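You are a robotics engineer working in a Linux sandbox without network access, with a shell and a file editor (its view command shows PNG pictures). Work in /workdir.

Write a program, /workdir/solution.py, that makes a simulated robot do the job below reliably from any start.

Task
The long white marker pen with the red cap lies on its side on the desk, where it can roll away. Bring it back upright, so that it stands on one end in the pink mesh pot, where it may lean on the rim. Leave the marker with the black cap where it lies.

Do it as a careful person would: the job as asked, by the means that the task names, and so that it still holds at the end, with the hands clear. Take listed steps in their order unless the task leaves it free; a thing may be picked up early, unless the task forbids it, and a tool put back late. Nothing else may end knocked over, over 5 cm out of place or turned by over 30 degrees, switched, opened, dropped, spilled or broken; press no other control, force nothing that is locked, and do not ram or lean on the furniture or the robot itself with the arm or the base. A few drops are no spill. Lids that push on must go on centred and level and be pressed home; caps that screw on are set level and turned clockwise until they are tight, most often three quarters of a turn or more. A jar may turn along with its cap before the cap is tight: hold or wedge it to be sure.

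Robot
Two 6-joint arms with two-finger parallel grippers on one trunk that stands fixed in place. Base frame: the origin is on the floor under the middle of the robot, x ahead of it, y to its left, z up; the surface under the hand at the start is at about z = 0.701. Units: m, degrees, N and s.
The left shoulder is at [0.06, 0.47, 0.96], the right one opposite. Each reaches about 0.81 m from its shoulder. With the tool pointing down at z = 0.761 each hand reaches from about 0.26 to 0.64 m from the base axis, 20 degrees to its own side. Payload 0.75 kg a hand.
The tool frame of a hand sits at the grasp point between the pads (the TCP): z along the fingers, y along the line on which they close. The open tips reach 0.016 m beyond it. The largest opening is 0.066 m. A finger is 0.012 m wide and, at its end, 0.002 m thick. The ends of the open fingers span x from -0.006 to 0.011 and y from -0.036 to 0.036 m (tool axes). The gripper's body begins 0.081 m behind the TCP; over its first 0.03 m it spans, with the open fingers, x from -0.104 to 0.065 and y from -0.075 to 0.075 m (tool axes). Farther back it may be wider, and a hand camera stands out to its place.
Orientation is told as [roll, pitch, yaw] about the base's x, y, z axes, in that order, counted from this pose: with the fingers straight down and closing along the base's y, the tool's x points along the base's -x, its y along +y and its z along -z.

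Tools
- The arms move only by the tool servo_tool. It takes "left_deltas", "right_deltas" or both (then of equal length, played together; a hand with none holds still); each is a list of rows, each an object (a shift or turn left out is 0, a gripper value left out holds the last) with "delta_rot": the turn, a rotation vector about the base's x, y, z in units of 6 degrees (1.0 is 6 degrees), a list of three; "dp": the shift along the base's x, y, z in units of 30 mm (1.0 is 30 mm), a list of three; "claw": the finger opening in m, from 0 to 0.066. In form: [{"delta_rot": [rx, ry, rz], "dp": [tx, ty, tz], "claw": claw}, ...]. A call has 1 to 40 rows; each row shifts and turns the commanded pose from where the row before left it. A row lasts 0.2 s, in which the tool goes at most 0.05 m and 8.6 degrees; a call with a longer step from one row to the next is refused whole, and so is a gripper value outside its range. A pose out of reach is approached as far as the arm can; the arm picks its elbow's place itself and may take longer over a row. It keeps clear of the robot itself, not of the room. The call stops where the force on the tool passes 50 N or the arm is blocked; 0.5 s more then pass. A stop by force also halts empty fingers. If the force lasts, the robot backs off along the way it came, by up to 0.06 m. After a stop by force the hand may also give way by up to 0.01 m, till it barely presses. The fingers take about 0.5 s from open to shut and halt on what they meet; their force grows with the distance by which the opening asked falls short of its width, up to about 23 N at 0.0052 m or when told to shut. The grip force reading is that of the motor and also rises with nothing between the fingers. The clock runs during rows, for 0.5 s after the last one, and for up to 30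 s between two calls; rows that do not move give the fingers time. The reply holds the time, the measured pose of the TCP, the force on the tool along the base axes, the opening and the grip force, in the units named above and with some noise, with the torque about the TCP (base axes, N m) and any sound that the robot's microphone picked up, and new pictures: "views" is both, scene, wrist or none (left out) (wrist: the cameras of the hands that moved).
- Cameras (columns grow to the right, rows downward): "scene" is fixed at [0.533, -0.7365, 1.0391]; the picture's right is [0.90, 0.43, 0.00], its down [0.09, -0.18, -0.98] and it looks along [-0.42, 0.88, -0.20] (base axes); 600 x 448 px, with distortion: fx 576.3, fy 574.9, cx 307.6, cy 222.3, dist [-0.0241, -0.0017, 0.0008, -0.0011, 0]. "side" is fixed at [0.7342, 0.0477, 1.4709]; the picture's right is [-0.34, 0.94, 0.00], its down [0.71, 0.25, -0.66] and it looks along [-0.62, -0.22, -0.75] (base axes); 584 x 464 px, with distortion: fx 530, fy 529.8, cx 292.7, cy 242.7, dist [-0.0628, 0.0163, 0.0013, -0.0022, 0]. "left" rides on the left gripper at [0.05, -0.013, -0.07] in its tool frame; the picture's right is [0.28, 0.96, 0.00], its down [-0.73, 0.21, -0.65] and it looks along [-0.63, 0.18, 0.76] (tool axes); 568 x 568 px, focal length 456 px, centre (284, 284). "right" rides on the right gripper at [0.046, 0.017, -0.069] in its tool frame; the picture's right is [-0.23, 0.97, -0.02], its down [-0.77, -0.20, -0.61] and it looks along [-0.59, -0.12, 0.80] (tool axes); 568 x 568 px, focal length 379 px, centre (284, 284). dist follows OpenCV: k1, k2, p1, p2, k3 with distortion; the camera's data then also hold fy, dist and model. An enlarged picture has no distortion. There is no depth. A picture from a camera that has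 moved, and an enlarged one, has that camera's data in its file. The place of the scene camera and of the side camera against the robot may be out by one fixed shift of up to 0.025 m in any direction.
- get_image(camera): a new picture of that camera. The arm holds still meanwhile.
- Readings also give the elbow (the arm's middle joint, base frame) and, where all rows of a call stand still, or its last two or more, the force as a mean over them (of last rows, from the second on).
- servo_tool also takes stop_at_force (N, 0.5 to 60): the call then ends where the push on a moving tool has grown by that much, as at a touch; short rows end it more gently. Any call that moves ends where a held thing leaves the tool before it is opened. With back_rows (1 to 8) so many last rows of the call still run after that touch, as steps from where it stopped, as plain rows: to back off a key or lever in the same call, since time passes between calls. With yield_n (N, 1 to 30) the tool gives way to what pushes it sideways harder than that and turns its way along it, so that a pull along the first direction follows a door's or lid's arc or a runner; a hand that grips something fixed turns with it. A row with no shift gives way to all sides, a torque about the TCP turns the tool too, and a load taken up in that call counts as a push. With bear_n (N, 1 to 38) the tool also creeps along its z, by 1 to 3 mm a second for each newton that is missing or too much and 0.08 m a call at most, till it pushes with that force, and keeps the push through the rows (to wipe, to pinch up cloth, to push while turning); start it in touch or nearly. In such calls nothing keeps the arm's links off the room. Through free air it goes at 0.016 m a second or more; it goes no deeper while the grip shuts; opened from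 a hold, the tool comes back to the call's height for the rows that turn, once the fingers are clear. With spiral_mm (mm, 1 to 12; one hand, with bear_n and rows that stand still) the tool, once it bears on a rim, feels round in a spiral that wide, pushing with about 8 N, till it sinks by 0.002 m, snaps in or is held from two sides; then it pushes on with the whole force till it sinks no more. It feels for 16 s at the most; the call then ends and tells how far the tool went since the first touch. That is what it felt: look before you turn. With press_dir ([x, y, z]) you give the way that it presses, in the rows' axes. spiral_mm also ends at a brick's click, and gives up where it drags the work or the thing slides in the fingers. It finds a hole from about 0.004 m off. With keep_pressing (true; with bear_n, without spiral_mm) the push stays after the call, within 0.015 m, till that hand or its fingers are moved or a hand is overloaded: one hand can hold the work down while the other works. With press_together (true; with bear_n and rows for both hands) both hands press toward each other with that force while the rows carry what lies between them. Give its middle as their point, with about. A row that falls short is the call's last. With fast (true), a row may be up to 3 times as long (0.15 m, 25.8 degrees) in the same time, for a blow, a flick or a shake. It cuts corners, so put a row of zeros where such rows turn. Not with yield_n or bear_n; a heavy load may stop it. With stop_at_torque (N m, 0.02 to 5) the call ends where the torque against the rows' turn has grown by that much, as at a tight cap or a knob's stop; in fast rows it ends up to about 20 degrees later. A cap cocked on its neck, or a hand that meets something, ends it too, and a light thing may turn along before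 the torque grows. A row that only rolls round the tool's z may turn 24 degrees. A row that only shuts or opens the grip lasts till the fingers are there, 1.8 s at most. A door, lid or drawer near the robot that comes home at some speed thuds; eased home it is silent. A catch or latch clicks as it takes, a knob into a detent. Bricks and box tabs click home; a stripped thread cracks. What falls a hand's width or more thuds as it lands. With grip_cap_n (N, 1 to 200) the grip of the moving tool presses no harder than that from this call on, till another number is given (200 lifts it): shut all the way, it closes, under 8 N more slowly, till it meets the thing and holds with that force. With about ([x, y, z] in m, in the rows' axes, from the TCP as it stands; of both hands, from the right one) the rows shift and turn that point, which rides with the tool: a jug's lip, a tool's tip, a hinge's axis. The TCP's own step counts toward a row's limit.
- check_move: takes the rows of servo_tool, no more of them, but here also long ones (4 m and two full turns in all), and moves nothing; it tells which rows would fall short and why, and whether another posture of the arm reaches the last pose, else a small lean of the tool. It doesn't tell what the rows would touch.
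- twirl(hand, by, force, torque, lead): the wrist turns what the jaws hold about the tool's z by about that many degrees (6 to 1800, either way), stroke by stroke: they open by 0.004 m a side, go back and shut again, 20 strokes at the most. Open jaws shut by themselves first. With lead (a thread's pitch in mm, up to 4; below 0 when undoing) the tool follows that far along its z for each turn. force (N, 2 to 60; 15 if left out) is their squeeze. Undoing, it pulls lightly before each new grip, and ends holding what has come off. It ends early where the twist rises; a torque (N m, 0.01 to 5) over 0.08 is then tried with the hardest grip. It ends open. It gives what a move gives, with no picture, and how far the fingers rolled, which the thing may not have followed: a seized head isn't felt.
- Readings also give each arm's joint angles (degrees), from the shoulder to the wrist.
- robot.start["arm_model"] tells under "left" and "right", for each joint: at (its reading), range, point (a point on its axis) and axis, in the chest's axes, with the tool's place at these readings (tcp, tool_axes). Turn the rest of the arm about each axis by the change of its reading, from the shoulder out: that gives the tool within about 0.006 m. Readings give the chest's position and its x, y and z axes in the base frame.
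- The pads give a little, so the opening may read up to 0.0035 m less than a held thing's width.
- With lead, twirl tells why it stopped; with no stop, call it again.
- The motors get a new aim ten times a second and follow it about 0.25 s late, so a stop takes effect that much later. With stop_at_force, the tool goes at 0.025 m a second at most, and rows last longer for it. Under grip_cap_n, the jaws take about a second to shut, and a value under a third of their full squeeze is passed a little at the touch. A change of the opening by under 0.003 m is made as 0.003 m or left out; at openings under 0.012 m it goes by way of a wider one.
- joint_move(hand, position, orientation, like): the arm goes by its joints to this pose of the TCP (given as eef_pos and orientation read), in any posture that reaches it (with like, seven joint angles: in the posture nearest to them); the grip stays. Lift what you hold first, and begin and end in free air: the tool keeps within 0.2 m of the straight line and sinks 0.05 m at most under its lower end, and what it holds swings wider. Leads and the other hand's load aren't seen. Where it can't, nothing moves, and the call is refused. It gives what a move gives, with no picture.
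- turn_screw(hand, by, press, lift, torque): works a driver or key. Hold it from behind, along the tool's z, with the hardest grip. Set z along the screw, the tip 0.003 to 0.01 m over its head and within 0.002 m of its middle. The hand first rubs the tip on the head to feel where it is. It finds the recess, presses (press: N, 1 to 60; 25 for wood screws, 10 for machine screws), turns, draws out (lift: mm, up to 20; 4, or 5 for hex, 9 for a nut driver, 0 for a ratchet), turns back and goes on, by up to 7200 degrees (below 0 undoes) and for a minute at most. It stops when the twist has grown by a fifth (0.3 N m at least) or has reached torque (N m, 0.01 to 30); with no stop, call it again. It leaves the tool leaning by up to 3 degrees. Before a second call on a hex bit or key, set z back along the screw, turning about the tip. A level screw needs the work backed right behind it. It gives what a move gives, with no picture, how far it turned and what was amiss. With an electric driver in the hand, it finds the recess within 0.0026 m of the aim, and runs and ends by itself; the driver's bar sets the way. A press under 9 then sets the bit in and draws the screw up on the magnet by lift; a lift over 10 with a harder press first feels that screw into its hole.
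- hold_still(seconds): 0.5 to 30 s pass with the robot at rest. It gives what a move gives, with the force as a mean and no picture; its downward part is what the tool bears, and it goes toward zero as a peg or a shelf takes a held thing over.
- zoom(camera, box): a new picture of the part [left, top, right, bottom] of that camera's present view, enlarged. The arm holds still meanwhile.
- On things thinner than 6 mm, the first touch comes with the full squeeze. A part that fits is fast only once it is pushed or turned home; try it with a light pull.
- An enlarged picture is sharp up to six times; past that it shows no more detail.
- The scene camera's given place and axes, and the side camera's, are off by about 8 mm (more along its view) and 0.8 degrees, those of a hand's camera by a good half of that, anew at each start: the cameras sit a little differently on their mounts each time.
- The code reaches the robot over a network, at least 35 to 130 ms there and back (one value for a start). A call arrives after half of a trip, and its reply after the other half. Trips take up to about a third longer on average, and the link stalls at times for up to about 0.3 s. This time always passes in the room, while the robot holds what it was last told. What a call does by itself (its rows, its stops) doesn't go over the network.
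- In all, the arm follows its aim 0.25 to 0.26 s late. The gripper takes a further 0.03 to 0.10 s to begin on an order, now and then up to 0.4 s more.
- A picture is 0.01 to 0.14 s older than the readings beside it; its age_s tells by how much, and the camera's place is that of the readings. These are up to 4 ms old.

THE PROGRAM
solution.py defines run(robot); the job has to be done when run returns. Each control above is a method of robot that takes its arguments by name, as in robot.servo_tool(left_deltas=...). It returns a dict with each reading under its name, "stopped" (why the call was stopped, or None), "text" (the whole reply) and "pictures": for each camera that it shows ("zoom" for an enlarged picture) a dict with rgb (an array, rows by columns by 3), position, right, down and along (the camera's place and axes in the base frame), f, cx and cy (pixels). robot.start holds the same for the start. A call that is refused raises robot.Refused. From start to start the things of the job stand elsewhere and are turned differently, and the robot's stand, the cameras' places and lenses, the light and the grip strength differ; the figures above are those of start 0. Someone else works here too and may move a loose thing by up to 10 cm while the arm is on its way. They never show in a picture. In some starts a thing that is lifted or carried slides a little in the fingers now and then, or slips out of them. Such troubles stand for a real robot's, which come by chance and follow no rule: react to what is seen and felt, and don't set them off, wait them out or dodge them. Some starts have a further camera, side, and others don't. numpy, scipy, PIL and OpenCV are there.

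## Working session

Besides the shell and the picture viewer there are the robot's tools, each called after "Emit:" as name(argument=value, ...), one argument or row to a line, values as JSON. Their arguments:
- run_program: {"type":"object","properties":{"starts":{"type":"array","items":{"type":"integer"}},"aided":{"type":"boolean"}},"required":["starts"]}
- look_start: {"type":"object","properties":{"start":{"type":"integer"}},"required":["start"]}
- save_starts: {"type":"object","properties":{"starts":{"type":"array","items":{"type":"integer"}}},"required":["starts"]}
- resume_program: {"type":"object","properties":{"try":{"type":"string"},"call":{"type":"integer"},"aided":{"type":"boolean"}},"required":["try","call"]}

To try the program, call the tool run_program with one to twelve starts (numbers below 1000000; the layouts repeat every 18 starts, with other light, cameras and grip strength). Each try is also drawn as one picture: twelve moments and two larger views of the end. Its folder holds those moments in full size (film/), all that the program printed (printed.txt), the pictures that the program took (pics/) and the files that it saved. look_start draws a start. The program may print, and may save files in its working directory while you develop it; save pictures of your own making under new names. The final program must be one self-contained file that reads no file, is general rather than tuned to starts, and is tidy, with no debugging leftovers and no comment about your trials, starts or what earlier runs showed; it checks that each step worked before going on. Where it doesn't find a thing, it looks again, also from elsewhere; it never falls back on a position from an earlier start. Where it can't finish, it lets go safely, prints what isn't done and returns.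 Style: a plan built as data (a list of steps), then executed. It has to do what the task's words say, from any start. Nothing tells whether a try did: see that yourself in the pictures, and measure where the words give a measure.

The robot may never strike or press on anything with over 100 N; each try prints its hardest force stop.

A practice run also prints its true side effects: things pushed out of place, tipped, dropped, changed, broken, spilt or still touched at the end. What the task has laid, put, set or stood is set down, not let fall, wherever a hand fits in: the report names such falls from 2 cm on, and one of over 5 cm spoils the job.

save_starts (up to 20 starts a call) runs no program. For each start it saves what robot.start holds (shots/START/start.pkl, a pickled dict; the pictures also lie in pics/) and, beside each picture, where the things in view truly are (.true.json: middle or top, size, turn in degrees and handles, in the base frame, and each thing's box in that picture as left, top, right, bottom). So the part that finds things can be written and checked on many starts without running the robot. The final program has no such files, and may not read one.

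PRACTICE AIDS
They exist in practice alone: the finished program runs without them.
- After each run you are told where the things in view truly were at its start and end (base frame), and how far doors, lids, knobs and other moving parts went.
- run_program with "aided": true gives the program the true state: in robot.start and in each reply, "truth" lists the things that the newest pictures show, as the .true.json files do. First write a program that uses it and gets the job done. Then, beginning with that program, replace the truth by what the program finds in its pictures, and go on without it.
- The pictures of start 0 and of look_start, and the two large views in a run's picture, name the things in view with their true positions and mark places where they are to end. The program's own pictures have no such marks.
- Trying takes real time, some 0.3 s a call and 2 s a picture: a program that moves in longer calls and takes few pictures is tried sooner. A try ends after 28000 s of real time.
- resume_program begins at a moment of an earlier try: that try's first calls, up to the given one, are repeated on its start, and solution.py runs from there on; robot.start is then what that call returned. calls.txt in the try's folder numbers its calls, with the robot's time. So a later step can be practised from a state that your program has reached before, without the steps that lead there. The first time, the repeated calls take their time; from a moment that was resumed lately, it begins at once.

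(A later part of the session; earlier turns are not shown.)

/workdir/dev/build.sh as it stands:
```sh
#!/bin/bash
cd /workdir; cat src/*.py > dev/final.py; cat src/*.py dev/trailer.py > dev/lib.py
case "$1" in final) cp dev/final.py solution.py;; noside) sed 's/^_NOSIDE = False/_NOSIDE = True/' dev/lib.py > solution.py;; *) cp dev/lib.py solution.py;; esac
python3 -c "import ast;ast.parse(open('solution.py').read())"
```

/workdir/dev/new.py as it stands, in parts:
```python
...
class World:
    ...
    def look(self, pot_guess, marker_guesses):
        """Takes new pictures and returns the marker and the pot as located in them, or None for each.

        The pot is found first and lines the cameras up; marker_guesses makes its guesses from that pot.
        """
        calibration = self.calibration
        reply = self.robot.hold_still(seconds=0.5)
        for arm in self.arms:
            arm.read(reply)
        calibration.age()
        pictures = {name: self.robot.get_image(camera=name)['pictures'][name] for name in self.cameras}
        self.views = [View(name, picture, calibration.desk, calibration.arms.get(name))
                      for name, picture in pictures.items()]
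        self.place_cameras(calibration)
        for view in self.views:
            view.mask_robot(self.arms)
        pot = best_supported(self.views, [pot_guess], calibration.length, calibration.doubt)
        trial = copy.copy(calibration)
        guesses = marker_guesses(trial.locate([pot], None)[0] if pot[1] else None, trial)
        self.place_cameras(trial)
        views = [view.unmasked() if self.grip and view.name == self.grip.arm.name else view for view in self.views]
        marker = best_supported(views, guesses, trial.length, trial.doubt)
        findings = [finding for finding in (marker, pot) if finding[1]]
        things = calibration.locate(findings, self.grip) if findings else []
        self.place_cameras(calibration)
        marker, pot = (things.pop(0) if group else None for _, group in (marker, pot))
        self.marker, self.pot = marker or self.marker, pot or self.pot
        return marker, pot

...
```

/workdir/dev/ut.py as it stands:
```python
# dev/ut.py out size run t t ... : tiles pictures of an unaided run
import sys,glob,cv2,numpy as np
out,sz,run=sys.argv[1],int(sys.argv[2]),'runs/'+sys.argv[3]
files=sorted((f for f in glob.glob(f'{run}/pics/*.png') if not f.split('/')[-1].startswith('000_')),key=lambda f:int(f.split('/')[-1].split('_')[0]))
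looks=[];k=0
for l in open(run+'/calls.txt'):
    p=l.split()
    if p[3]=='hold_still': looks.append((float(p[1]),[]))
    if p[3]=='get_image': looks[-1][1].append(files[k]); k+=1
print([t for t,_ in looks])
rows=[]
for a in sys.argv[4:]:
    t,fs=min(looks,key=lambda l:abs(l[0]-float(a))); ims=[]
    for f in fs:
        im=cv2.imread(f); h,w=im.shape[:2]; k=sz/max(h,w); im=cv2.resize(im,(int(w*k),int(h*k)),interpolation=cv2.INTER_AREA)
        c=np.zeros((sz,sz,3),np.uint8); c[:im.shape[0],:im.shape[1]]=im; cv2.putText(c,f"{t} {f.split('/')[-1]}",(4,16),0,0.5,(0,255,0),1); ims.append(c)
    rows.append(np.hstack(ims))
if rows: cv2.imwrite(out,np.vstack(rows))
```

Emit:
resume_program(
  try="019_start218",
  call=66,
)

```text
start 218: the program ran to its end; ended at 74 s after 1 calls; force stops 0; side effects: felt is still touched; picture: runs/024_start218/film.png
truly, at the start (base frame, m): marker pen middle [0.338, 0.164, 0.715], turned -107.0 degrees; pen pot middle [0.383, -0.061, 0.756], turned 74.0 degrees; cream mount board blank middle [0.516, -0.156, 0.707], turned -53.0 degrees; marker pen middle [0.495, 0.108, 0.715], turned -86.0 degrees; glue stick middle [0.581, 0.311, 0.752], turned 34.0 degrees; plotter front door middle [0.67, 0.264, 0.809], turned to -0.0 degrees (shut 0.0, open 106.0); plotter start button middle [0.653, -0.055, 0.762], slid to -0.0 (shut 0.0, open 0.002); plotter unload button middle [0.674, -0.069, 0.781], slid to -0.0 (shut 0.0, open 0.002); plotter power button middle [0.675, -0.042, 0.781], slid to -0.0 (shut 0.0, open 0.002); red plotter pen middle [0.696, -0.13, 0.753], turned -98.0 degrees; blue plotter pen middle [0.692, -0.158, 0.753], turned -98.0 degrees; plotter top lid middle [0.769, 0.262,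 0.867], turned to -0.0 degrees (shut 0.0, open 100.0); craft plotter middle [0.741, 0.232, 0.791], turned -91.0 degrees; plotter pen stand middle [0.694, -0.144, 0.725], turned -98.0 degrees
truly, at the end (base frame, m): marker pen middle [0.382, -0.05, 0.952], turned 29.0 degrees; pen pot middle [0.383, -0.061, 0.756], turned 74.0 degrees; marker pen middle [0.495, 0.108, 0.715], turned -86.0 degrees; cream mount board blank middle [0.516, -0.156, 0.707], turned -53.0 degrees; plotter start button middle [0.653, -0.055, 0.762], slid to -0.0 (shut 0.0, open 0.002); plotter power button middle [0.675, -0.042, 0.781], slid to -0.0 (shut 0.0, open 0.002); plotter unload button middle [0.674, -0.069, 0.781], slid to -0.0 (shut 0.0, open 0.002); red plotter pen middle [0.696, -0.13, 0.753], turned -98.0 degrees; blue plotter pen middle [0.692, -0.158, 0.753], turned -98.0 degrees; plotter pen stand middle [0.694, -0.144, 0.725], turned -98.0 degrees
truly, parts that move: plotter front door turns from 0 (shut) to 106 (open) degrees: -0 at the start, -0 to -0 on the way, -0 at the end; plotter start button slides from 0 (shut) to 2 (open) mm: -0 at the start, -0 to -0 on the way, -0 at the end; plotter unload button slides from 0 (shut) to 2 (open) mm: -0 at the start, -0 to -0 on the way, -0 at the end; plotter power button slides from 0 (shut) to 2 (open) mm: -0 at the start, -0 to -0 on the way, -0 at the end; plotter top lid turns from 0 (shut) to 100 (open) degrees: -0 at the start, -0 to -0 on the way, -0 at the end
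[[ 71.     29.557  54.    -57.    102.    -73.   ]
 [ 71.     45.     54.    -57.    102.    -73.   ]]
```

```bash
cd /workdir && dev/build.sh final && rm -rf dev/src_v5 && cp -r src dev/src_v5 && md5sum solution.py && awk 'length>120' solution.py; diff dev/v4.py solution.py; python3 -m pyflakes solution.py 2>&1 | head; grep -nE "open\(|pickle|truth|start [0-9]" solution.py
```

```text
44be5425fb3faac6b98d5641643bbb9a  solution.py
48a49,51
> # Gaps wanted around an arm where it works, and where it passes by and trails its command.
> WORKING_GAP, PASSING_GAP = 0.03, 0.06
> 
851,852c854,855
<     def risk(self, arm, posture, width, grip=None, wanted=0.03):
<         """A cost for coming nearer than wanted to the desk, the beam, the pot or other things."""
---
>     def risks(self, arm, posture, width, wanted, grip=None):
>         """Each ball's costs for coming nearer than wanted to the beam, the pot, the desk and other things."""
857,858c860,861
<             marker = place + (grip.tip - np.outer([0.05, 0.3, 0.55], grip.way) * length) @ axes.T
<             centres, radii = np.vstack([centres, marker]), np.append(radii, [0.01] * 3)
---
>             marker = place + (grip.tip - np.outer([0.02, 0.2, 0.4, 0.6], grip.way) * length) @ axes.T
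>             centres, radii = np.vstack([centres, marker]), np.append(radii, [0.01] * 4)
863,866c866,872
<         gaps = np.array([(beam - radii).min(), (pot - radii).min() + 0.01,
<                          (centres[:, 2] - desk - radii)[6:].min() + 0.015,
<                          (self.clutter.distance(centres) - radii).min() + 0.008])
<         return 8 * float((np.maximum(1 - gaps / wanted, 0) ** 2).sum())
---
>         heights = centres[:, 2] - desk
>         heights[:6] = np.inf  # The fingers' ends are meant to reach the desk.
>         gaps = np.array([beam, pot + 0.01, heights + 0.015, self.clutter.distance(centres) + 0.008]) - radii
>         return 8 * np.maximum(1 - gaps / wanted, 0) ** 2
> 
>     def risk(self, arm, posture, width, wanted):
>         return float(self.risks(arm, posture, width, wanted).max(1).sum())
954c960,961
<     return Option(world.risk(arm, at, width) + world.risk(arm, above, width) + 4 * cramped ** 2, grip, above, at)
---
>     risk = sum(world.risk(arm, posture, width, WORKING_GAP) for posture in (at, above))
>     return Option(risk + 4 * cramped ** 2, grip, above, at)
1037a1045,1050
> def sweep(arm, start, end):
>     """Postures that an arm may pass between two others: on the plain way and above it."""
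>     plain = np.linspace(start, end, 5)
>     return [*plain, *(arm.raised(q, 0.08) for q in plain)]
> 
> 
1044c1057
<             cost = world.crowding(arm, posture, busy) + world.risk(arm, posture, WIDE, wanted=0.06)
---
>             cost = world.crowding(arm, posture, busy) + world.risk(arm, posture, WIDE, PASSING_GAP)
1051c1064
<     """Postures that lead to a goal, over a hump where the plain way comes too near something."""
---
>     """Postures that lead to a goal, over humps where the plain way comes too near something, however briefly."""
1053c1066
<         total = 0.0
---
>         total, worst = 0.0, 0.0
1056,1059c1069,1073
<             samples = np.linspace(start, end, int(span / 0.05) + 2)
<             total += span * np.mean([0.3 + world.risk(arm, q, arm.width, held, 0.05)
<                                      + world.crowding(arm, q, [world.other(arm).posture]) for q in samples])
<         return total
---
>             risks = np.array([np.append(world.risks(arm, q, arm.width, PASSING_GAP, held),
>                                         2 * world.crowding(arm, q, [world.other(arm).posture]))
>                               for q in np.linspace(start, end, int(span / 0.03) + 2)])
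>             total, worst = total + span * (0.8 + risks.max(1).mean()), np.maximum(worst, risks.max(0))
>         return total + worst.sum()
1066,1067c1080,1081
<         first, middle, last = (arm.raised(q, height) for q in np.linspace(arm.posture, goal, 3))
<         ways += [[middle, goal], [first, goal], [last, goal], [first, last, goal]]
---
>         humps = [arm.raised(q, height) for q in np.linspace(arm.posture, goal, 5)]
>         ways += [[hump, goal] for hump in humps] + [[humps[0], hump, goal] for hump in humps[3:]]
1244c1258
<     busy = [*np.linspace(arm.posture, placing.above, 4), placing.at]
---
>     busy = [*sweep(arm, arm.posture, placing.above), placing.at]
1376c1390
<     busy = [pick.at, *np.linspace(pick.above, goal.above, 5), goal.at]
---
>     busy = [pick.at, *sweep(pick.grip.arm, pick.above, goal.above), goal.at]
python3.13: No module named pyflakes
```

Emit:
run_program(
  starts=[228,229,230,231,232,233,234,235,236,237,238,239],
)

```text
start 228: the program ran to its end; ended at 119 s after 122 calls; force stops 0; side effects: none; picture: runs/025_start228/film.png
truly, at the start (base frame, m): marker pen middle [0.351, 0.138, 0.795], turned -155.0 degrees; pen pot middle [0.37, -0.106, 0.835], turned -159.0 degrees; marker pen middle [0.562, 0.108, 0.795], turned -89.0 degrees; cream mount board blank middle [0.602, -0.195, 0.786], turned -106.0 degrees; blue mount board blank middle [0.557, -0.389, 0.786], turned -96.0 degrees
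truly, at the end (base frame, m): marker pen middle [0.373, -0.103, 0.858], turned -13.0 degrees; pen pot middle [0.37, -0.106, 0.835], turned -159.0 degrees
truly, parts that move: plotter start button slides from 0 (shut) to 2 (open) mm: -0 at the start, -0 to -0 on the way, -0 at the end; plotter power button slides from 0 (shut) to 2 (open) mm: -0 at the start, -0 to -0 on the way, -0 at the end; plotter front door turns from 0 (shut) to 106 (open) degrees: -0 at the start, -0 to -0 on the way, -0 at the end; plotter unload button slides from 0 (shut) to 2 (open) mm: -0 at the start, -0 to -0 on the way, -0 at the end
Setback - carry the marker upright over the pot: stopped in row 8 (left hand): the held thing left the tool; the commanded pose is now the measured one
Done: the red marker stands in the pot.

start 229: the program ran to its end; ended at 67 s after 73 calls; force stops 0; side effects: none; picture: runs/025_start229/film.png
truly, at the start (base frame, m): marker pen middle [0.329, 0.062, 0.711], turned 81.0 degrees; pen pot middle [0.445, -0.093, 0.751], turned 17.0 degrees; cream mount board blank middle [0.545, -0.195, 0.703], turned -62.0 degrees
truly, at the end (base frame, m): marker pen middle [0.445, -0.091, 0.774], turned -17.0 degrees; pen pot middle [0.445, -0.093, 0.751], turned 17.0 degrees
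truly, parts that move: plotter front door turns from 0 (shut) to 106 (open) degrees: -0 at the start, -0 to -0 on the way, -0 at the end; plotter start button slides from 0 (shut) to 2 (open) mm: -0 at the start, -0 to -0 on the way, -0 at the end; plotter power button slides from 0 (shut) to 2 (open) mm: -0 at the start, -0 to -0 on the way, -0 at the end; plotter unload button slides from 0 (shut) to 2 (open) mm: -0 at the start, -0 to -0 on the way, -0 at the end
Done: the red marker stands in the pot.

start 230: the program ran to its end; ended at 72 s after 73 calls; force stops 0; side effects: none; picture: runs/025_start230/film.png
truly, at the start (base frame, m): marker pen middle [0.308, -0.028, 0.725], turned -29.0 degrees; pen pot middle [0.326, -0.216, 0.762], turned 30.0 degrees; marker pen middle [0.501, 0.024, 0.725], turned -96.0 degrees; star gift tag middle [0.401, -0.48, 0.717], turned -75.0 degrees; blue mount board blank middle [0.479, -0.428, 0.717], turned -110.0 degrees; glue bottle middle [0.607, -0.369, 0.799], turned 116.0 degrees; cream mount board blank middle [0.527, -0.282, 0.717], turned -81.0 degrees; heart gift tag middle [0.413, -0.532, 0.717], turned -111.0 degrees; plotter start button middle [0.628, -0.162, 0.772], slid to -0.0 (shut 0.0, open 0.002); plotter power button middle [0.652, -0.153, 0.791], slid to -0.0 (shut 0.0, open 0.002); plotter unload button middle [0.646, -0.179, 0.791], slid to -0.0 (shut 0.0, open 0.002); leaf gift tag middle [0.417, -0.576, 0.717], turned -117.0 degrees; blue plotter pen middle [0.654, -0.276, 0.763], turned -110.0 degrees
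truly, at the end (base frame, m): marker pen middle [0.326, -0.215, 0.783], turned -87.0 degrees; pen pot middle [0.327, -0.216, 0.762], turned 30.0 degrees; star gift tag middle [0.401, -0.48, 0.717], turned -75.0 degrees; blue mount board blank middle [0.479, -0.428, 0.717], turned -110.0 degrees; cream mount board blank middle [0.527, -0.282, 0.717], turned -81.0 degrees
truly, parts that move: plotter start button slides from 0 (shut) to 2 (open) mm: -0 at the start, -0 to -0 on the way, -0 at the end; plotter power button slides from 0 (shut) to 2 (open) mm: -0 at the start, -0 to -0 on the way, -0 at the end; plotter unload button slides from 0 (shut) to 2 (open) mm: -0 at the start, -0 to -0 on the way, -0 at the end; plotter front door turns from 0 (shut) to 106 (open) degrees: -0 at the start, -0 to -0 on the way, -0 at the end
Done: the red marker stands in the pot.

start 231: the program ran to its end; ended at 78 s after 78 calls; force stops 0; side effects: none; picture: runs/025_start231/film.png
truly, at the start (base frame, m): marker pen middle [0.359, 0.129, 0.71], turned -15.0 degrees; pen pot middle [0.47, -0.088, 0.745], turned 154.0 degrees; cream mount board blank middle [0.534, -0.214, 0.703], turned -33.0 degrees; glue bottle middle [0.655, -0.214, 0.784], turned 86.0 degrees; marker pen middle [0.558, 0.063, 0.71], turned -91.0 degrees; plotter start button middle [0.698, -0.111, 0.757], slid to -0.0 (shut 0.0, open 0.002); plotter unload button middle [0.718, -0.127, 0.775], slid to -0.0 (shut 0.0, open 0.002); plotter power button middle [0.721, -0.101, 0.775], slid to -0.0 (shut 0.0, open 0.002); blue plotter pen middle [0.734, -0.225, 0.748], turned -111.0 degrees; red plotter pen middle [0.744, -0.199, 0.748], turned -111.0 degrees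; star gift tag middle [0.5, -0.46, 0.703], turned -91.0 degrees; blue mount board blank middle [0.656, -0.357, 0.703], turned -80.0 degrees; plotter pen stand middle [0.739, -0.212, 0.721], turned -111.0 degrees
truly, at the end (base frame, m): marker pen middle [0.471, -0.089, 0.765], turned 26.0 degrees; pen pot middle [0.47, -0.088, 0.745], turned 154.0 degrees; cream mount board blank middle [0.534, -0.214, 0.703], turned -33.0 degrees
truly, parts that move: plotter start button slides from 0 (shut) to 2 (open) mm: -0 at the start, -0 to -0 on the way, -0 at the end; plotter unload button slides from 0 (shut) to 2 (open) mm: -0 at the start, -0 to -0 on the way, -0 at the end; plotter power button slides from 0 (shut) to 2 (open) mm: -0 at the start, -0 to -0 on the way, -0 at the end; plotter front door turns from 0 (shut) to 106 (open) degrees: -0 at the start, -0 to -0 on the way, -0 at the end; plotter top lid turns from 0 (shut) to 100 (open) degrees: -0 at the start, -0 to -0 on the way, -0 at the end
Done: the red marker stands in the pot.

start 232: the program ran to its end; ended at 67 s after 75 calls; force stops 0; side effects: none; picture: runs/025_start232/film.png
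truly, at the start (base frame, m): marker pen middle [0.329, 0.093, 0.737], turned -64.0 degrees; pen pot middle [0.406, -0.124, 0.778], turned 153.0 degrees; marker pen middle [0.485, 0.101, 0.737], turned -87.0 degrees; cream mount board blank middle [0.55, -0.207, 0.729], turned -115.0 degrees; blue mount board blank middle [0.526, -0.32, 0.729], turned -125.0 degrees; star gift tag middle [0.482, -0.422, 0.729], turned -79.0 degrees; plotter unload button middle [0.663, -0.083, 0.804], slid to -0.0 (shut 0.0, open 0.002); red plotter pen middle [0.676, -0.15, 0.775], turned -45.0 degrees; glue bottle middle [0.648, -0.366, 0.813], turned -48.0 degrees; plotter front door middle [0.666, 0.256, 0.833], turned to -0.0 degrees (shut 0.0, open 106.0); blue plotter pen middle [0.696, -0.17, 0.775], turned -45.0 degrees; plotter pen stand middle [0.686, -0.16, 0.747], turned -45.0 degrees; heart gift tag middle [0.564, -0.469, 0.729], turned -45.0 degrees; leaf gift tag middle [0.493, -0.513, 0.729], turned -47.0 degrees
truly, at the end (base frame, m): marker pen middle [0.4, -0.127, 0.801], turned -49.0 degrees; pen pot middle [0.406, -0.124, 0.778], turned 153.0 degrees; star gift tag middle [0.482, -0.422, 0.729], turned -79.0 degrees; blue mount board blank middle [0.526, -0.32, 0.729], turned -125.0 degrees
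truly, parts that move: plotter unload button slides from 0 (shut) to 2 (open) mm: -0 at the start, -0 to -0 on the way, -0 at the end; plotter front door turns from 0 (shut) to 106 (open) degrees: -0 at the start, -0 to -0 on the way, -0 at the end; plotter start button slides from 0 (shut) to 2 (open) mm: -0 at the start, -0 to -0 on the way, -0 at the end; plotter power button slides from 0 (shut) to 2 (open) mm: -0 at the start, -0 to -0 on the way, -0 at the end
Done: the red marker stands in the pot.

start 233: the program ran to its end; ended at 71 s after 77 calls; force stops 0; side effects: none; picture: runs/025_start233/film.png
truly, at the start (base frame, m): marker pen middle [0.435, 0.008, 0.809], turned -96.0 degrees; pen pot middle [0.533, -0.193, 0.848], turned -108.0 degrees; cream mount board blank middle [0.607, -0.313, 0.8], turned -87.0 degrees; blue mount board blank middle [0.612, -0.422, 0.8], turned -86.0 degrees; star gift tag middle [0.537, -0.523, 0.8], turned -106.0 degrees; marker pen middle [0.586, 0.047, 0.809], turned -92.0 degrees; heart gift tag middle [0.565, -0.563, 0.8], turned -87.0 degrees; glue stick middle [0.678, -0.069, 0.847], turned 46.0 degrees; plotter start button middle [0.742, -0.151, 0.862], slid to -0.0 (shut 0.0, open 0.002); pink board offcut middle [0.624, -0.545, 0.8], turned 17.0 degrees; plotter unload button middle [0.764, -0.169, 0.882], slid to -0.0 (shut 0.0, open 0.002); blue plotter pen middle [0.774, -0.277, 0.851], turned -143.0 degrees
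truly, at the end (base frame, m): marker pen middle [0.533, -0.196, 0.87], turned 97.0 degrees; pen pot middle [0.533, -0.193, 0.848], turned -108.0 degrees
truly, parts that move: plotter start button slides from 0 (shut) to 2 (open) mm: -0 at the start, -0 to -0 on the way, -0 at the end; plotter unload button slides from 0 (shut) to 2 (open) mm: -0 at the start, -0 to -0 on the way, -0 at the end; plotter power button slides from 0 (shut) to 2 (open) mm: -0 at the start, -0 to -0 on the way, -0 at the end; plotter front door turns from 0 (shut) to 106 (open) degrees: -0 at the start, -0 to -0 on the way, -0 at the end
Done: the red marker stands in the pot.

start 234: the program ran to its end; ended at 79 s after 84 calls; force stops 0; side effects: none; picture: runs/025_start234/film.png
truly, at the start (base frame, m): marker pen middle [0.36, 0.074, 0.709], turned -124.0 degrees; pen pot middle [0.286, -0.215, 0.745], turned 150.0 degrees; plotter unload button middle [0.511, -0.321, 0.774], slid to -0.0 (shut 0.0, open 0.002); plotter power button middle [0.529, -0.303, 0.774], slid to -0.0 (shut 0.0, open 0.002); plotter start button middle [0.505, -0.297, 0.756], slid to -0.0 (shut 0.0, open 0.002); marker pen middle [0.5, -0.074, 0.709], turned -129.0 degrees; red plotter pen middle [0.495, -0.392, 0.746], turned -141.0 degrees; blue plotter pen middle [0.473, -0.41, 0.746], turned -141.0 degrees; cream mount board blank middle [0.365, -0.35, 0.701], turned -115.0 degrees; plotter pen stand middle [0.484, -0.401, 0.719], turned -141.0 degrees; blue mount board blank middle [0.274, -0.456, 0.701], turned -142.0 degrees; glue bottle middle [0.708, 0.18, 0.782], turned 53.0 degrees
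truly, at the end (base frame, m): marker pen middle [0.286, -0.214, 0.765], turned 142.0 degrees; pen pot middle [0.285, -0.214, 0.745], turned 150.0 degrees; cream mount board blank middle [0.365, -0.35, 0.701], turned -115.0 degrees; star gift tag middle [0.155, -0.419, 0.701], turned -130.0 degrees; blue mount board blank middle [0.274, -0.456, 0.701], turned -142.0 degrees; plotter unload button middle [0.511, -0.321, 0.774], slid to -0.0 (shut 0.0, open 0.002); plotter start button middle [0.505, -0.297, 0.756], slid to -0.0 (shut 0.0, open 0.002); blue plotter pen middle [0.473, -0.41, 0.746], turned -141.0 degrees; plotter power button middle [0.529, -0.303, 0.774], slid to -0.0 (shut 0.0, open 0.002); red plotter pen middle [0.495, -0.392, 0.746], turned -141.0 degrees; heart gift tag middle [0.126, -0.491, 0.701], turned -100.0 degrees; plotter pen stand middle [0.484, -0.401, 0.719], turned -141.0 degrees; leaf gift tag middle [0.134, -0.55, 0.701], turned -150.0 degrees; pink board offcut middle [0.266, -0.585, 0.701], turned -94.0 degrees
truly, parts that move: plotter unload button slides from 0 (shut) to 2 (open) mm: -0 at the start, -0 to -0 on the way, -0 at the end; plotter power button slides from 0 (shut) to 2 (open) mm: -0 at the start, -0 to -0 on the way, -0 at the end; plotter start button slides from 0 (shut) to 2 (open) mm: -0 at the start, -0 to -0 on the way, -0 at the end; embossing press front tray turns from -90 (shut) to 0 (open) degrees: 0 at the start, 0 to 0 on the way, 0 at the end; embossing folder lid turns from 0 (shut) to 178 (open) degrees: -0 at the start, -0 to -0 on the way, -0 at the end
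Done: the red marker stands in the pot.

start 235: the program ran to its end; ended at 71 s after 76 calls; force stops 0; side effects: none; picture: runs/025_start235/film.png
truly, at the start (base frame, m): marker pen middle [0.285, 0.158, 0.809], turned -54.0 degrees; pen pot middle [0.453, -0.162, 0.85], turned 36.0 degrees; marker pen middle [0.554, 0.149, 0.809], turned -88.0 degrees
truly, at the end (base frame, m): marker pen middle [0.444, -0.164, 0.874], turned -66.0 degrees; pen pot middle [0.453, -0.162, 0.85], turned 36.0 degrees
truly, parts that move: plotter start button slides from 0 (shut) to 2 (open) mm: -0 at the start, -0 to -0 on the way, -0 at the end; plotter unload button slides from 0 (shut) to 2 (open) mm: -0 at the start, -0 to -0 on the way, -0 at the end; plotter power button slides from 0 (shut) to 2 (open) mm: -0 at the start, -0 to -0 on the way, -0 at the end
Done: the red marker stands in the pot.

start 236: the program ran to its end; ended at 110 s after 113 calls; force stops 0; side effects: none; picture: runs/025_start236/film.png
truly, at the start (base frame, m): marker pen middle [0.338, 0.164, 0.715], turned -107.0 degrees; pen pot middle [0.383, -0.061, 0.756], turned 74.0 degrees; marker pen middle [0.495, 0.108, 0.715], turned -86.0 degrees; cream mount board blank middle [0.516, -0.156, 0.707], turned -53.0 degrees
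truly, at the end (base frame, m): marker pen middle [0.385, -0.059, 0.779], turned -32.0 degrees; pen pot middle [0.384, -0.062, 0.756], turned 74.0 degrees; star gift tag middle [0.48, -0.411, 0.707], turned -99.0 degrees; glue stick middle [0.581, 0.311, 0.752], turned 34.0 degrees; marker pen middle [0.495, 0.108, 0.715], turned -86.0 degrees; cream mount board blank middle [0.516, -0.156, 0.707], turned -53.0 degrees
truly, parts that move: plotter start button slides from 0 (shut) to 2 (open) mm: -0 at the start, -0 to -0 on the way, -0 at the end; plotter power button slides from 0 (shut) to 2 (open) mm: -0 at the start, -0 to -0 on the way, -0 at the end; plotter unload button slides from 0 (shut) to 2 (open) mm: -0 at the start, -0 to -0 on the way, -0 at the end; plotter front door turns from 0 (shut) to 106 (open) degrees: -0 at the start, -0 to -0 on the way, -0 at the end; plotter top lid turns from 0 (shut) to 100 (open) degrees: -0 at the start, -0 to -0 on the way, -0 at the end
Setback - carry the marker upright over the pot: stopped in row 7 (left hand): the held thing left the tool; the commanded pose is now the measured one
Done: the red marker stands in the pot.

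start 237: the program ran to its end; ended at 70 s after 76 calls; force stops 0; side effects: none; picture: runs/025_start237/film.png
truly, at the start (base frame, m): marker pen middle [0.383, 0.014, 0.723], turned 153.0 degrees; pen pot middle [0.38, -0.163, 0.763], turned 161.0 degrees; marker pen middle [0.541, 0.082, 0.723], turned -94.0 degrees; blue mount board blank middle [0.517, -0.348, 0.714], turned -109.0 degrees; glue bottle middle [0.624, 0.248, 0.796], turned 134.0 degrees; star gift tag middle [0.454, -0.452, 0.714], turned -94.0 degrees; cream mount board blank middle [0.57, -0.194, 0.714], turned -114.0 degrees; plotter start button middle [0.673, -0.1, 0.769], slid to -0.0 (shut 0.0, open 0.002); plotter power button middle [0.697, -0.09, 0.788], slid to -0.0 (shut 0.0, open 0.002); leaf gift tag middle [0.461, -0.53, 0.714], turned -35.0 degrees; plotter unload button middle [0.692, -0.116, 0.788], slid to -0.0 (shut 0.0, open 0.002)
truly, at the end (base frame, m): marker pen middle [0.378, -0.159, 0.785], turned -86.0 degrees; pen pot middle [0.379, -0.161, 0.763], turned 161.0 degrees; star gift tag middle [0.454, -0.452, 0.714], turned -94.0 degrees; blue mount board blank middle [0.517, -0.348, 0.714], turned -109.0 degrees
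truly, parts that move: plotter start button slides from 0 (shut) to 2 (open) mm: -0 at the start, -0 to -0 on the way, -0 at the end; plotter power button slides from 0 (shut) to 2 (open) mm: -0 at the start, -0 to -0 on the way, -0 at the end; plotter unload button slides from 0 (shut) to 2 (open) mm: -0 at the start, -0 to -0 on the way, -0 at the end; plotter front door turns from 0 (shut) to 106 (open) degrees: -0 at the start, -0 to -0 on the way, -0 at the end
Done: the red marker stands in the pot.

start 238: the program ran to its end; ended at 72 s after 79 calls; force stops 0; side effects: none; picture: runs/025_start238/film.png
truly, at the start (base frame, m): marker pen middle [0.451, 0.259, 0.816], turned -46.0 degrees; pen pot middle [0.486, -0.006, 0.862], turned 162.0 degrees; glue stick middle [0.585, 0.34, 0.854], turned 64.0 degrees; marker pen middle [0.548, 0.125, 0.816], turned -90.0 degrees; cream mount board blank middle [0.539, -0.217, 0.807], turned -136.0 degrees
truly, at the end (base frame, m): marker pen middle [0.487, -0.001, 0.888], turned 0.0 degrees; pen pot middle [0.486, -0.006, 0.862], turned 162.0 degrees; glue stick middle [0.585, 0.34, 0.854], turned 64.0 degrees
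truly, parts that move: plotter front door turns from 0 (shut) to 106 (open) degrees: -0 at the start, -0 to -0 on the way, -0 at the end; plotter start button slides from 0 (shut) to 2 (open) mm: -0 at the start, -0 to -0 on the way, -0 at the end; plotter power button slides from 0 (shut) to 2 (open) mm: -0 at the start, -0 to -0 on the way, -0 at the end; plotter unload button slides from 0 (shut) to 2 (open) mm: -0 at the start, -0 to -0 on the way, -0 at the end
Done: the red marker stands in the pot.

start 239: the program ran to its end; ended at 69 s after 74 calls; force stops 0; side effects: none; picture: runs/025_start239/film.png
truly, at the start (base frame, m): marker pen middle [0.365, 0.273, 0.714], turned -129.0 degrees; pen pot middle [0.528, -0.017, 0.749], turned 152.0 degrees; cream mount board blank middle [0.55, -0.132, 0.706], turned -56.0 degrees; glue bottle middle [0.556, 0.406, 0.788], turned 89.0 degrees; marker pen middle [0.539, 0.184, 0.714], turned -83.0 degrees; plotter start button middle [0.702, 0.028, 0.761], slid to -0.0 (shut 0.0, open 0.002); plotter front door middle [0.706, 0.346, 0.808], turned to -0.0 degrees (shut 0.0, open 106.0); plotter unload button middle [0.724, 0.015, 0.78], slid to -0.0 (shut 0.0, open 0.002); plotter power button middle [0.723, 0.042, 0.78], slid to -0.0 (shut 0.0, open 0.002); blue mount board blank middle [0.619, -0.268, 0.706], turned -96.0 degrees; blue plotter pen middle [0.737, -0.068, 0.752], turned -143.0 degrees
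truly, at the end (base frame, m): marker pen middle [0.525, -0.016, 0.769], turned -21.0 degrees; pen pot middle [0.528, -0.017, 0.749], turned 152.0 degrees; glue bottle middle [0.556, 0.406, 0.788], turned 89.0 degrees; marker pen middle [0.539, 0.184, 0.714], turned -83.0 degrees
truly, parts that move: plotter start button slides from 0 (shut) to 2 (open) mm: -0 at the start, -0 to -0 on the way, -0 at the end; plotter front door turns from 0 (shut) to 106 (open) degrees: -0 at the start, -0 to -0 on the way, -0 at the end; plotter unload button slides from 0 (shut) to 2 (open) mm: -0 at the start, -0 to -0 on the way, -0 at the end; plotter power button slides from 0 (shut) to 2 (open) mm: -0 at the start, -0 to -0 on the way, -0 at the end
Done: the red marker stands in the pot.
```

```bash
cd /workdir && python3 dev/ut.py dev/m1.png 330 025_start228; python3 dev/ut.py dev/m1.png 330 025_start236; python3 dev/ut.py dev/m1.png 330 025_start228 31 45 >/dev/null; python3 dev/ut.py dev/m2.png 330 025_start236 31 45 >/dev/null
cat > dev/ends.py <<'E'
import sys,glob,cv2,numpy as np
t=[]
for d in sorted(glob.glob('runs/'+sys.argv[1]+'_*')):
    im=cv2.imread(d+'/film.png')[600:]; im=cv2.resize(im,None,fx=.55,fy=.55,interpolation=cv2.INTER_AREA); cv2.putText(im,d[-3:],(2,18),0,.6,(0,255,0),2); t.append(im)
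while len(t)%2: t.append(t[0]*0)
cv2.imwrite(sys.argv[2],np.vstack([np.hstack(t[i:i+2]) for i in range(0,len(t),2)]))
E
python3 dev/ends.py 025 dev/m3.png; python3 -c "
import cv2,numpy as np
cv2.imwrite('dev/m4.png',np.vstack([cv2.imread('dev/m1.png'),cv2.imread('dev/m2.png')]))"
```

```text
[5.1, 14.3, 19.3, 30.7, 44.8, 55.4, 60.8, 74.4, 82.1, 86.0, 89.9, 94.0, 104.7, 118.4]
[5.2, 16.0, 20.5, 30.7, 45.1, 54.6, 59.7, 71.0, 78.9, 82.6, 86.4, 96.7, 109.8]
```

View /workdir/dev/m4.png

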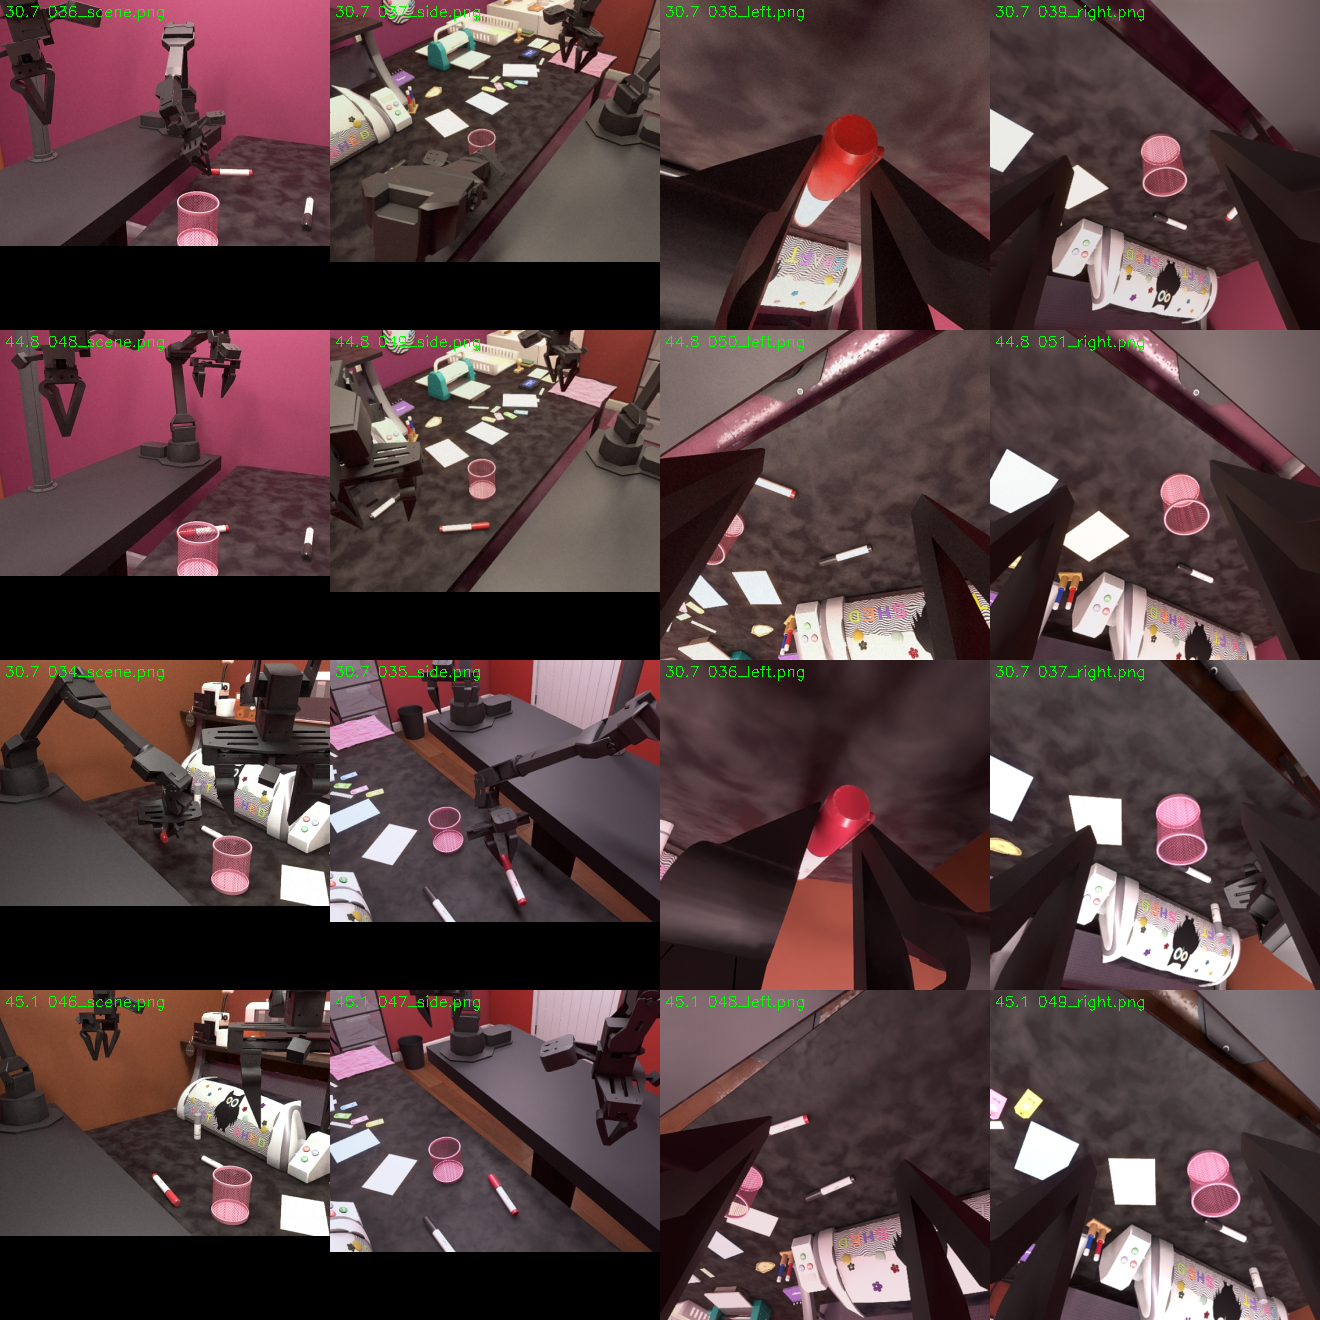

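View /workdir/dev/m3.png

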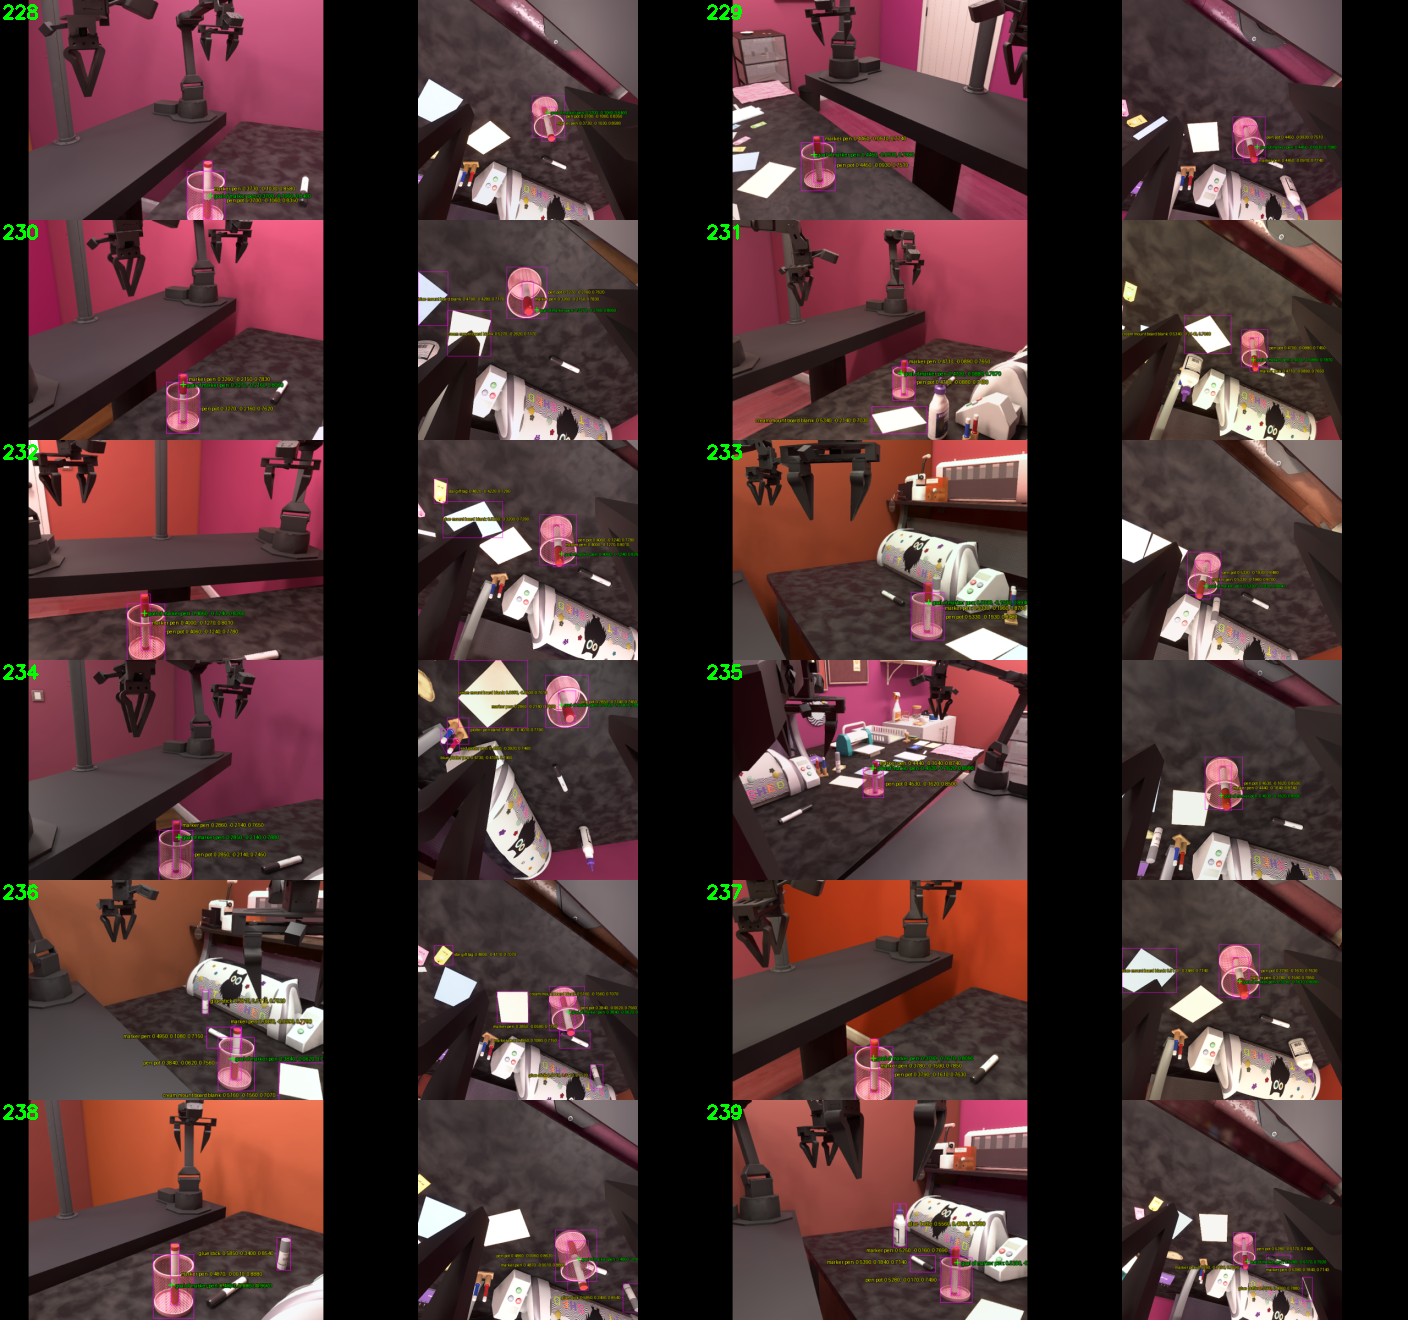

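```bash
cd /workdir && cat > dev/clip.py <<'E'
import sys,glob,cv2,json,numpy as np
tiles=[]
for run in sorted(sum((glob.glob(f'runs/{p}_*') for p in sys.argv[2:]),[])):
    files=sorted((f for f in glob.glob(f'{run}/pics/*.png') if not f.split('/')[-1].startswith('000_')),key=lambda f:int(f.split('/')[-1].split('_')[0]))
    looks=[];k=0
    for l in open(run+'/calls.txt'):
        p=l.split()
        if p[3]=='hold_still': looks.append((float(p[1]),[]))
        if p[3]=='get_image': looks[-1][1].append(files[k]); k+=1
    held=[]
    for t,fs in looks:
        h=None
        for f in fs[-2:]:
            im=cv2.imread(f).astype(float); s=im.shape[0]; c=im[int(.3*s):int(.7*s),int(.3*s):int(.7*s)]
            red=(c[...,2]>2*c[...,1])&(c[...,2]>1.8*c[...,0])&(c[...,2]>90)
            if red.mean()>0.075: h=f
        held.append(h)
    for i in range(1,len(looks)-1):
        if held[i] and looks[i][0]-looks[i-1][0]>9 and looks[i-1][0]-looks[i-2][0]<7 and not(held[i-2] and held[i-1]):
            im=cv2.imread(held[i]); s=im.shape[0]; c=cv2.resize(im[int(.25*s):int(.75*s),int(.25*s):int(.75*s)],(180,180),interpolation=cv2.INTER_AREA)
            c=(255*(c/255.)**0.7).astype(np.uint8)
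            cv2.putText(c,run.split('start')[-1]+(' DROP' if not held[i+1] else ''),(2,15),0,.55,(0,255,0),2); tiles.append(c)
while len(tiles)%8: tiles.append(tiles[0]*0)
cv2.imwrite(sys.argv[1],np.vstack([np.hstack(tiles[i:i+8]) for i in range(0,len(tiles),8)]))
E
python3 dev/clip.py dev/m1.png 015 016 019 025; grep -H "left the tool\|not between" runs/01[569]*/printed.txt runs/025*/printed.txt | cut -c1-150
```

```text
runs/015_start100/printed.txt:Setback - lift it: stopped in row 4 (left hand): the held thing left the tool; the commanded pose is now the measured on
runs/015_start100/printed.txt:Setback - lift it: stopped in row 4 (left hand): the held thing left the tool; the commanded pose is now the measured on
runs/015_start107/printed.txt:Setback - lift it: stopped in row 4 (right hand): the held thing left the tool; the commanded pose is now the measured o
runs/015_start108/printed.txt:Setback - lift it: the marker is not between the fingers
runs/015_start108/printed.txt:Setback - carry the marker upright over the pot: stopped in row 9 (left hand): the held thing left the tool; the command
runs/016_start114/printed.txt:Setback - lift it: stopped in row 4 (left hand): the held thing left the tool; the commanded pose is now the measured on
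runs/016_start114/printed.txt:Setback - carry the marker upright over the pot: stopped in row 9 (left hand): the held thing left the tool; the command
runs/019_start218/printed.txt:Setback - lift it: the marker is not between the fingers
runs/019_start222/printed.txt:Setback - carry the marker upright over the pot: stopped in row 6 (left hand): the held thing left the tool; the command
runs/025_start228/printed.txt:Setback - carry the marker upright over the pot: stopped in row 8 (left hand): the held thing left the tool; the command
runs/025_start236/printed.txt:Setback - carry the marker upright over the pot: stopped in row 7 (left hand): the held thing left the tool; the command
```

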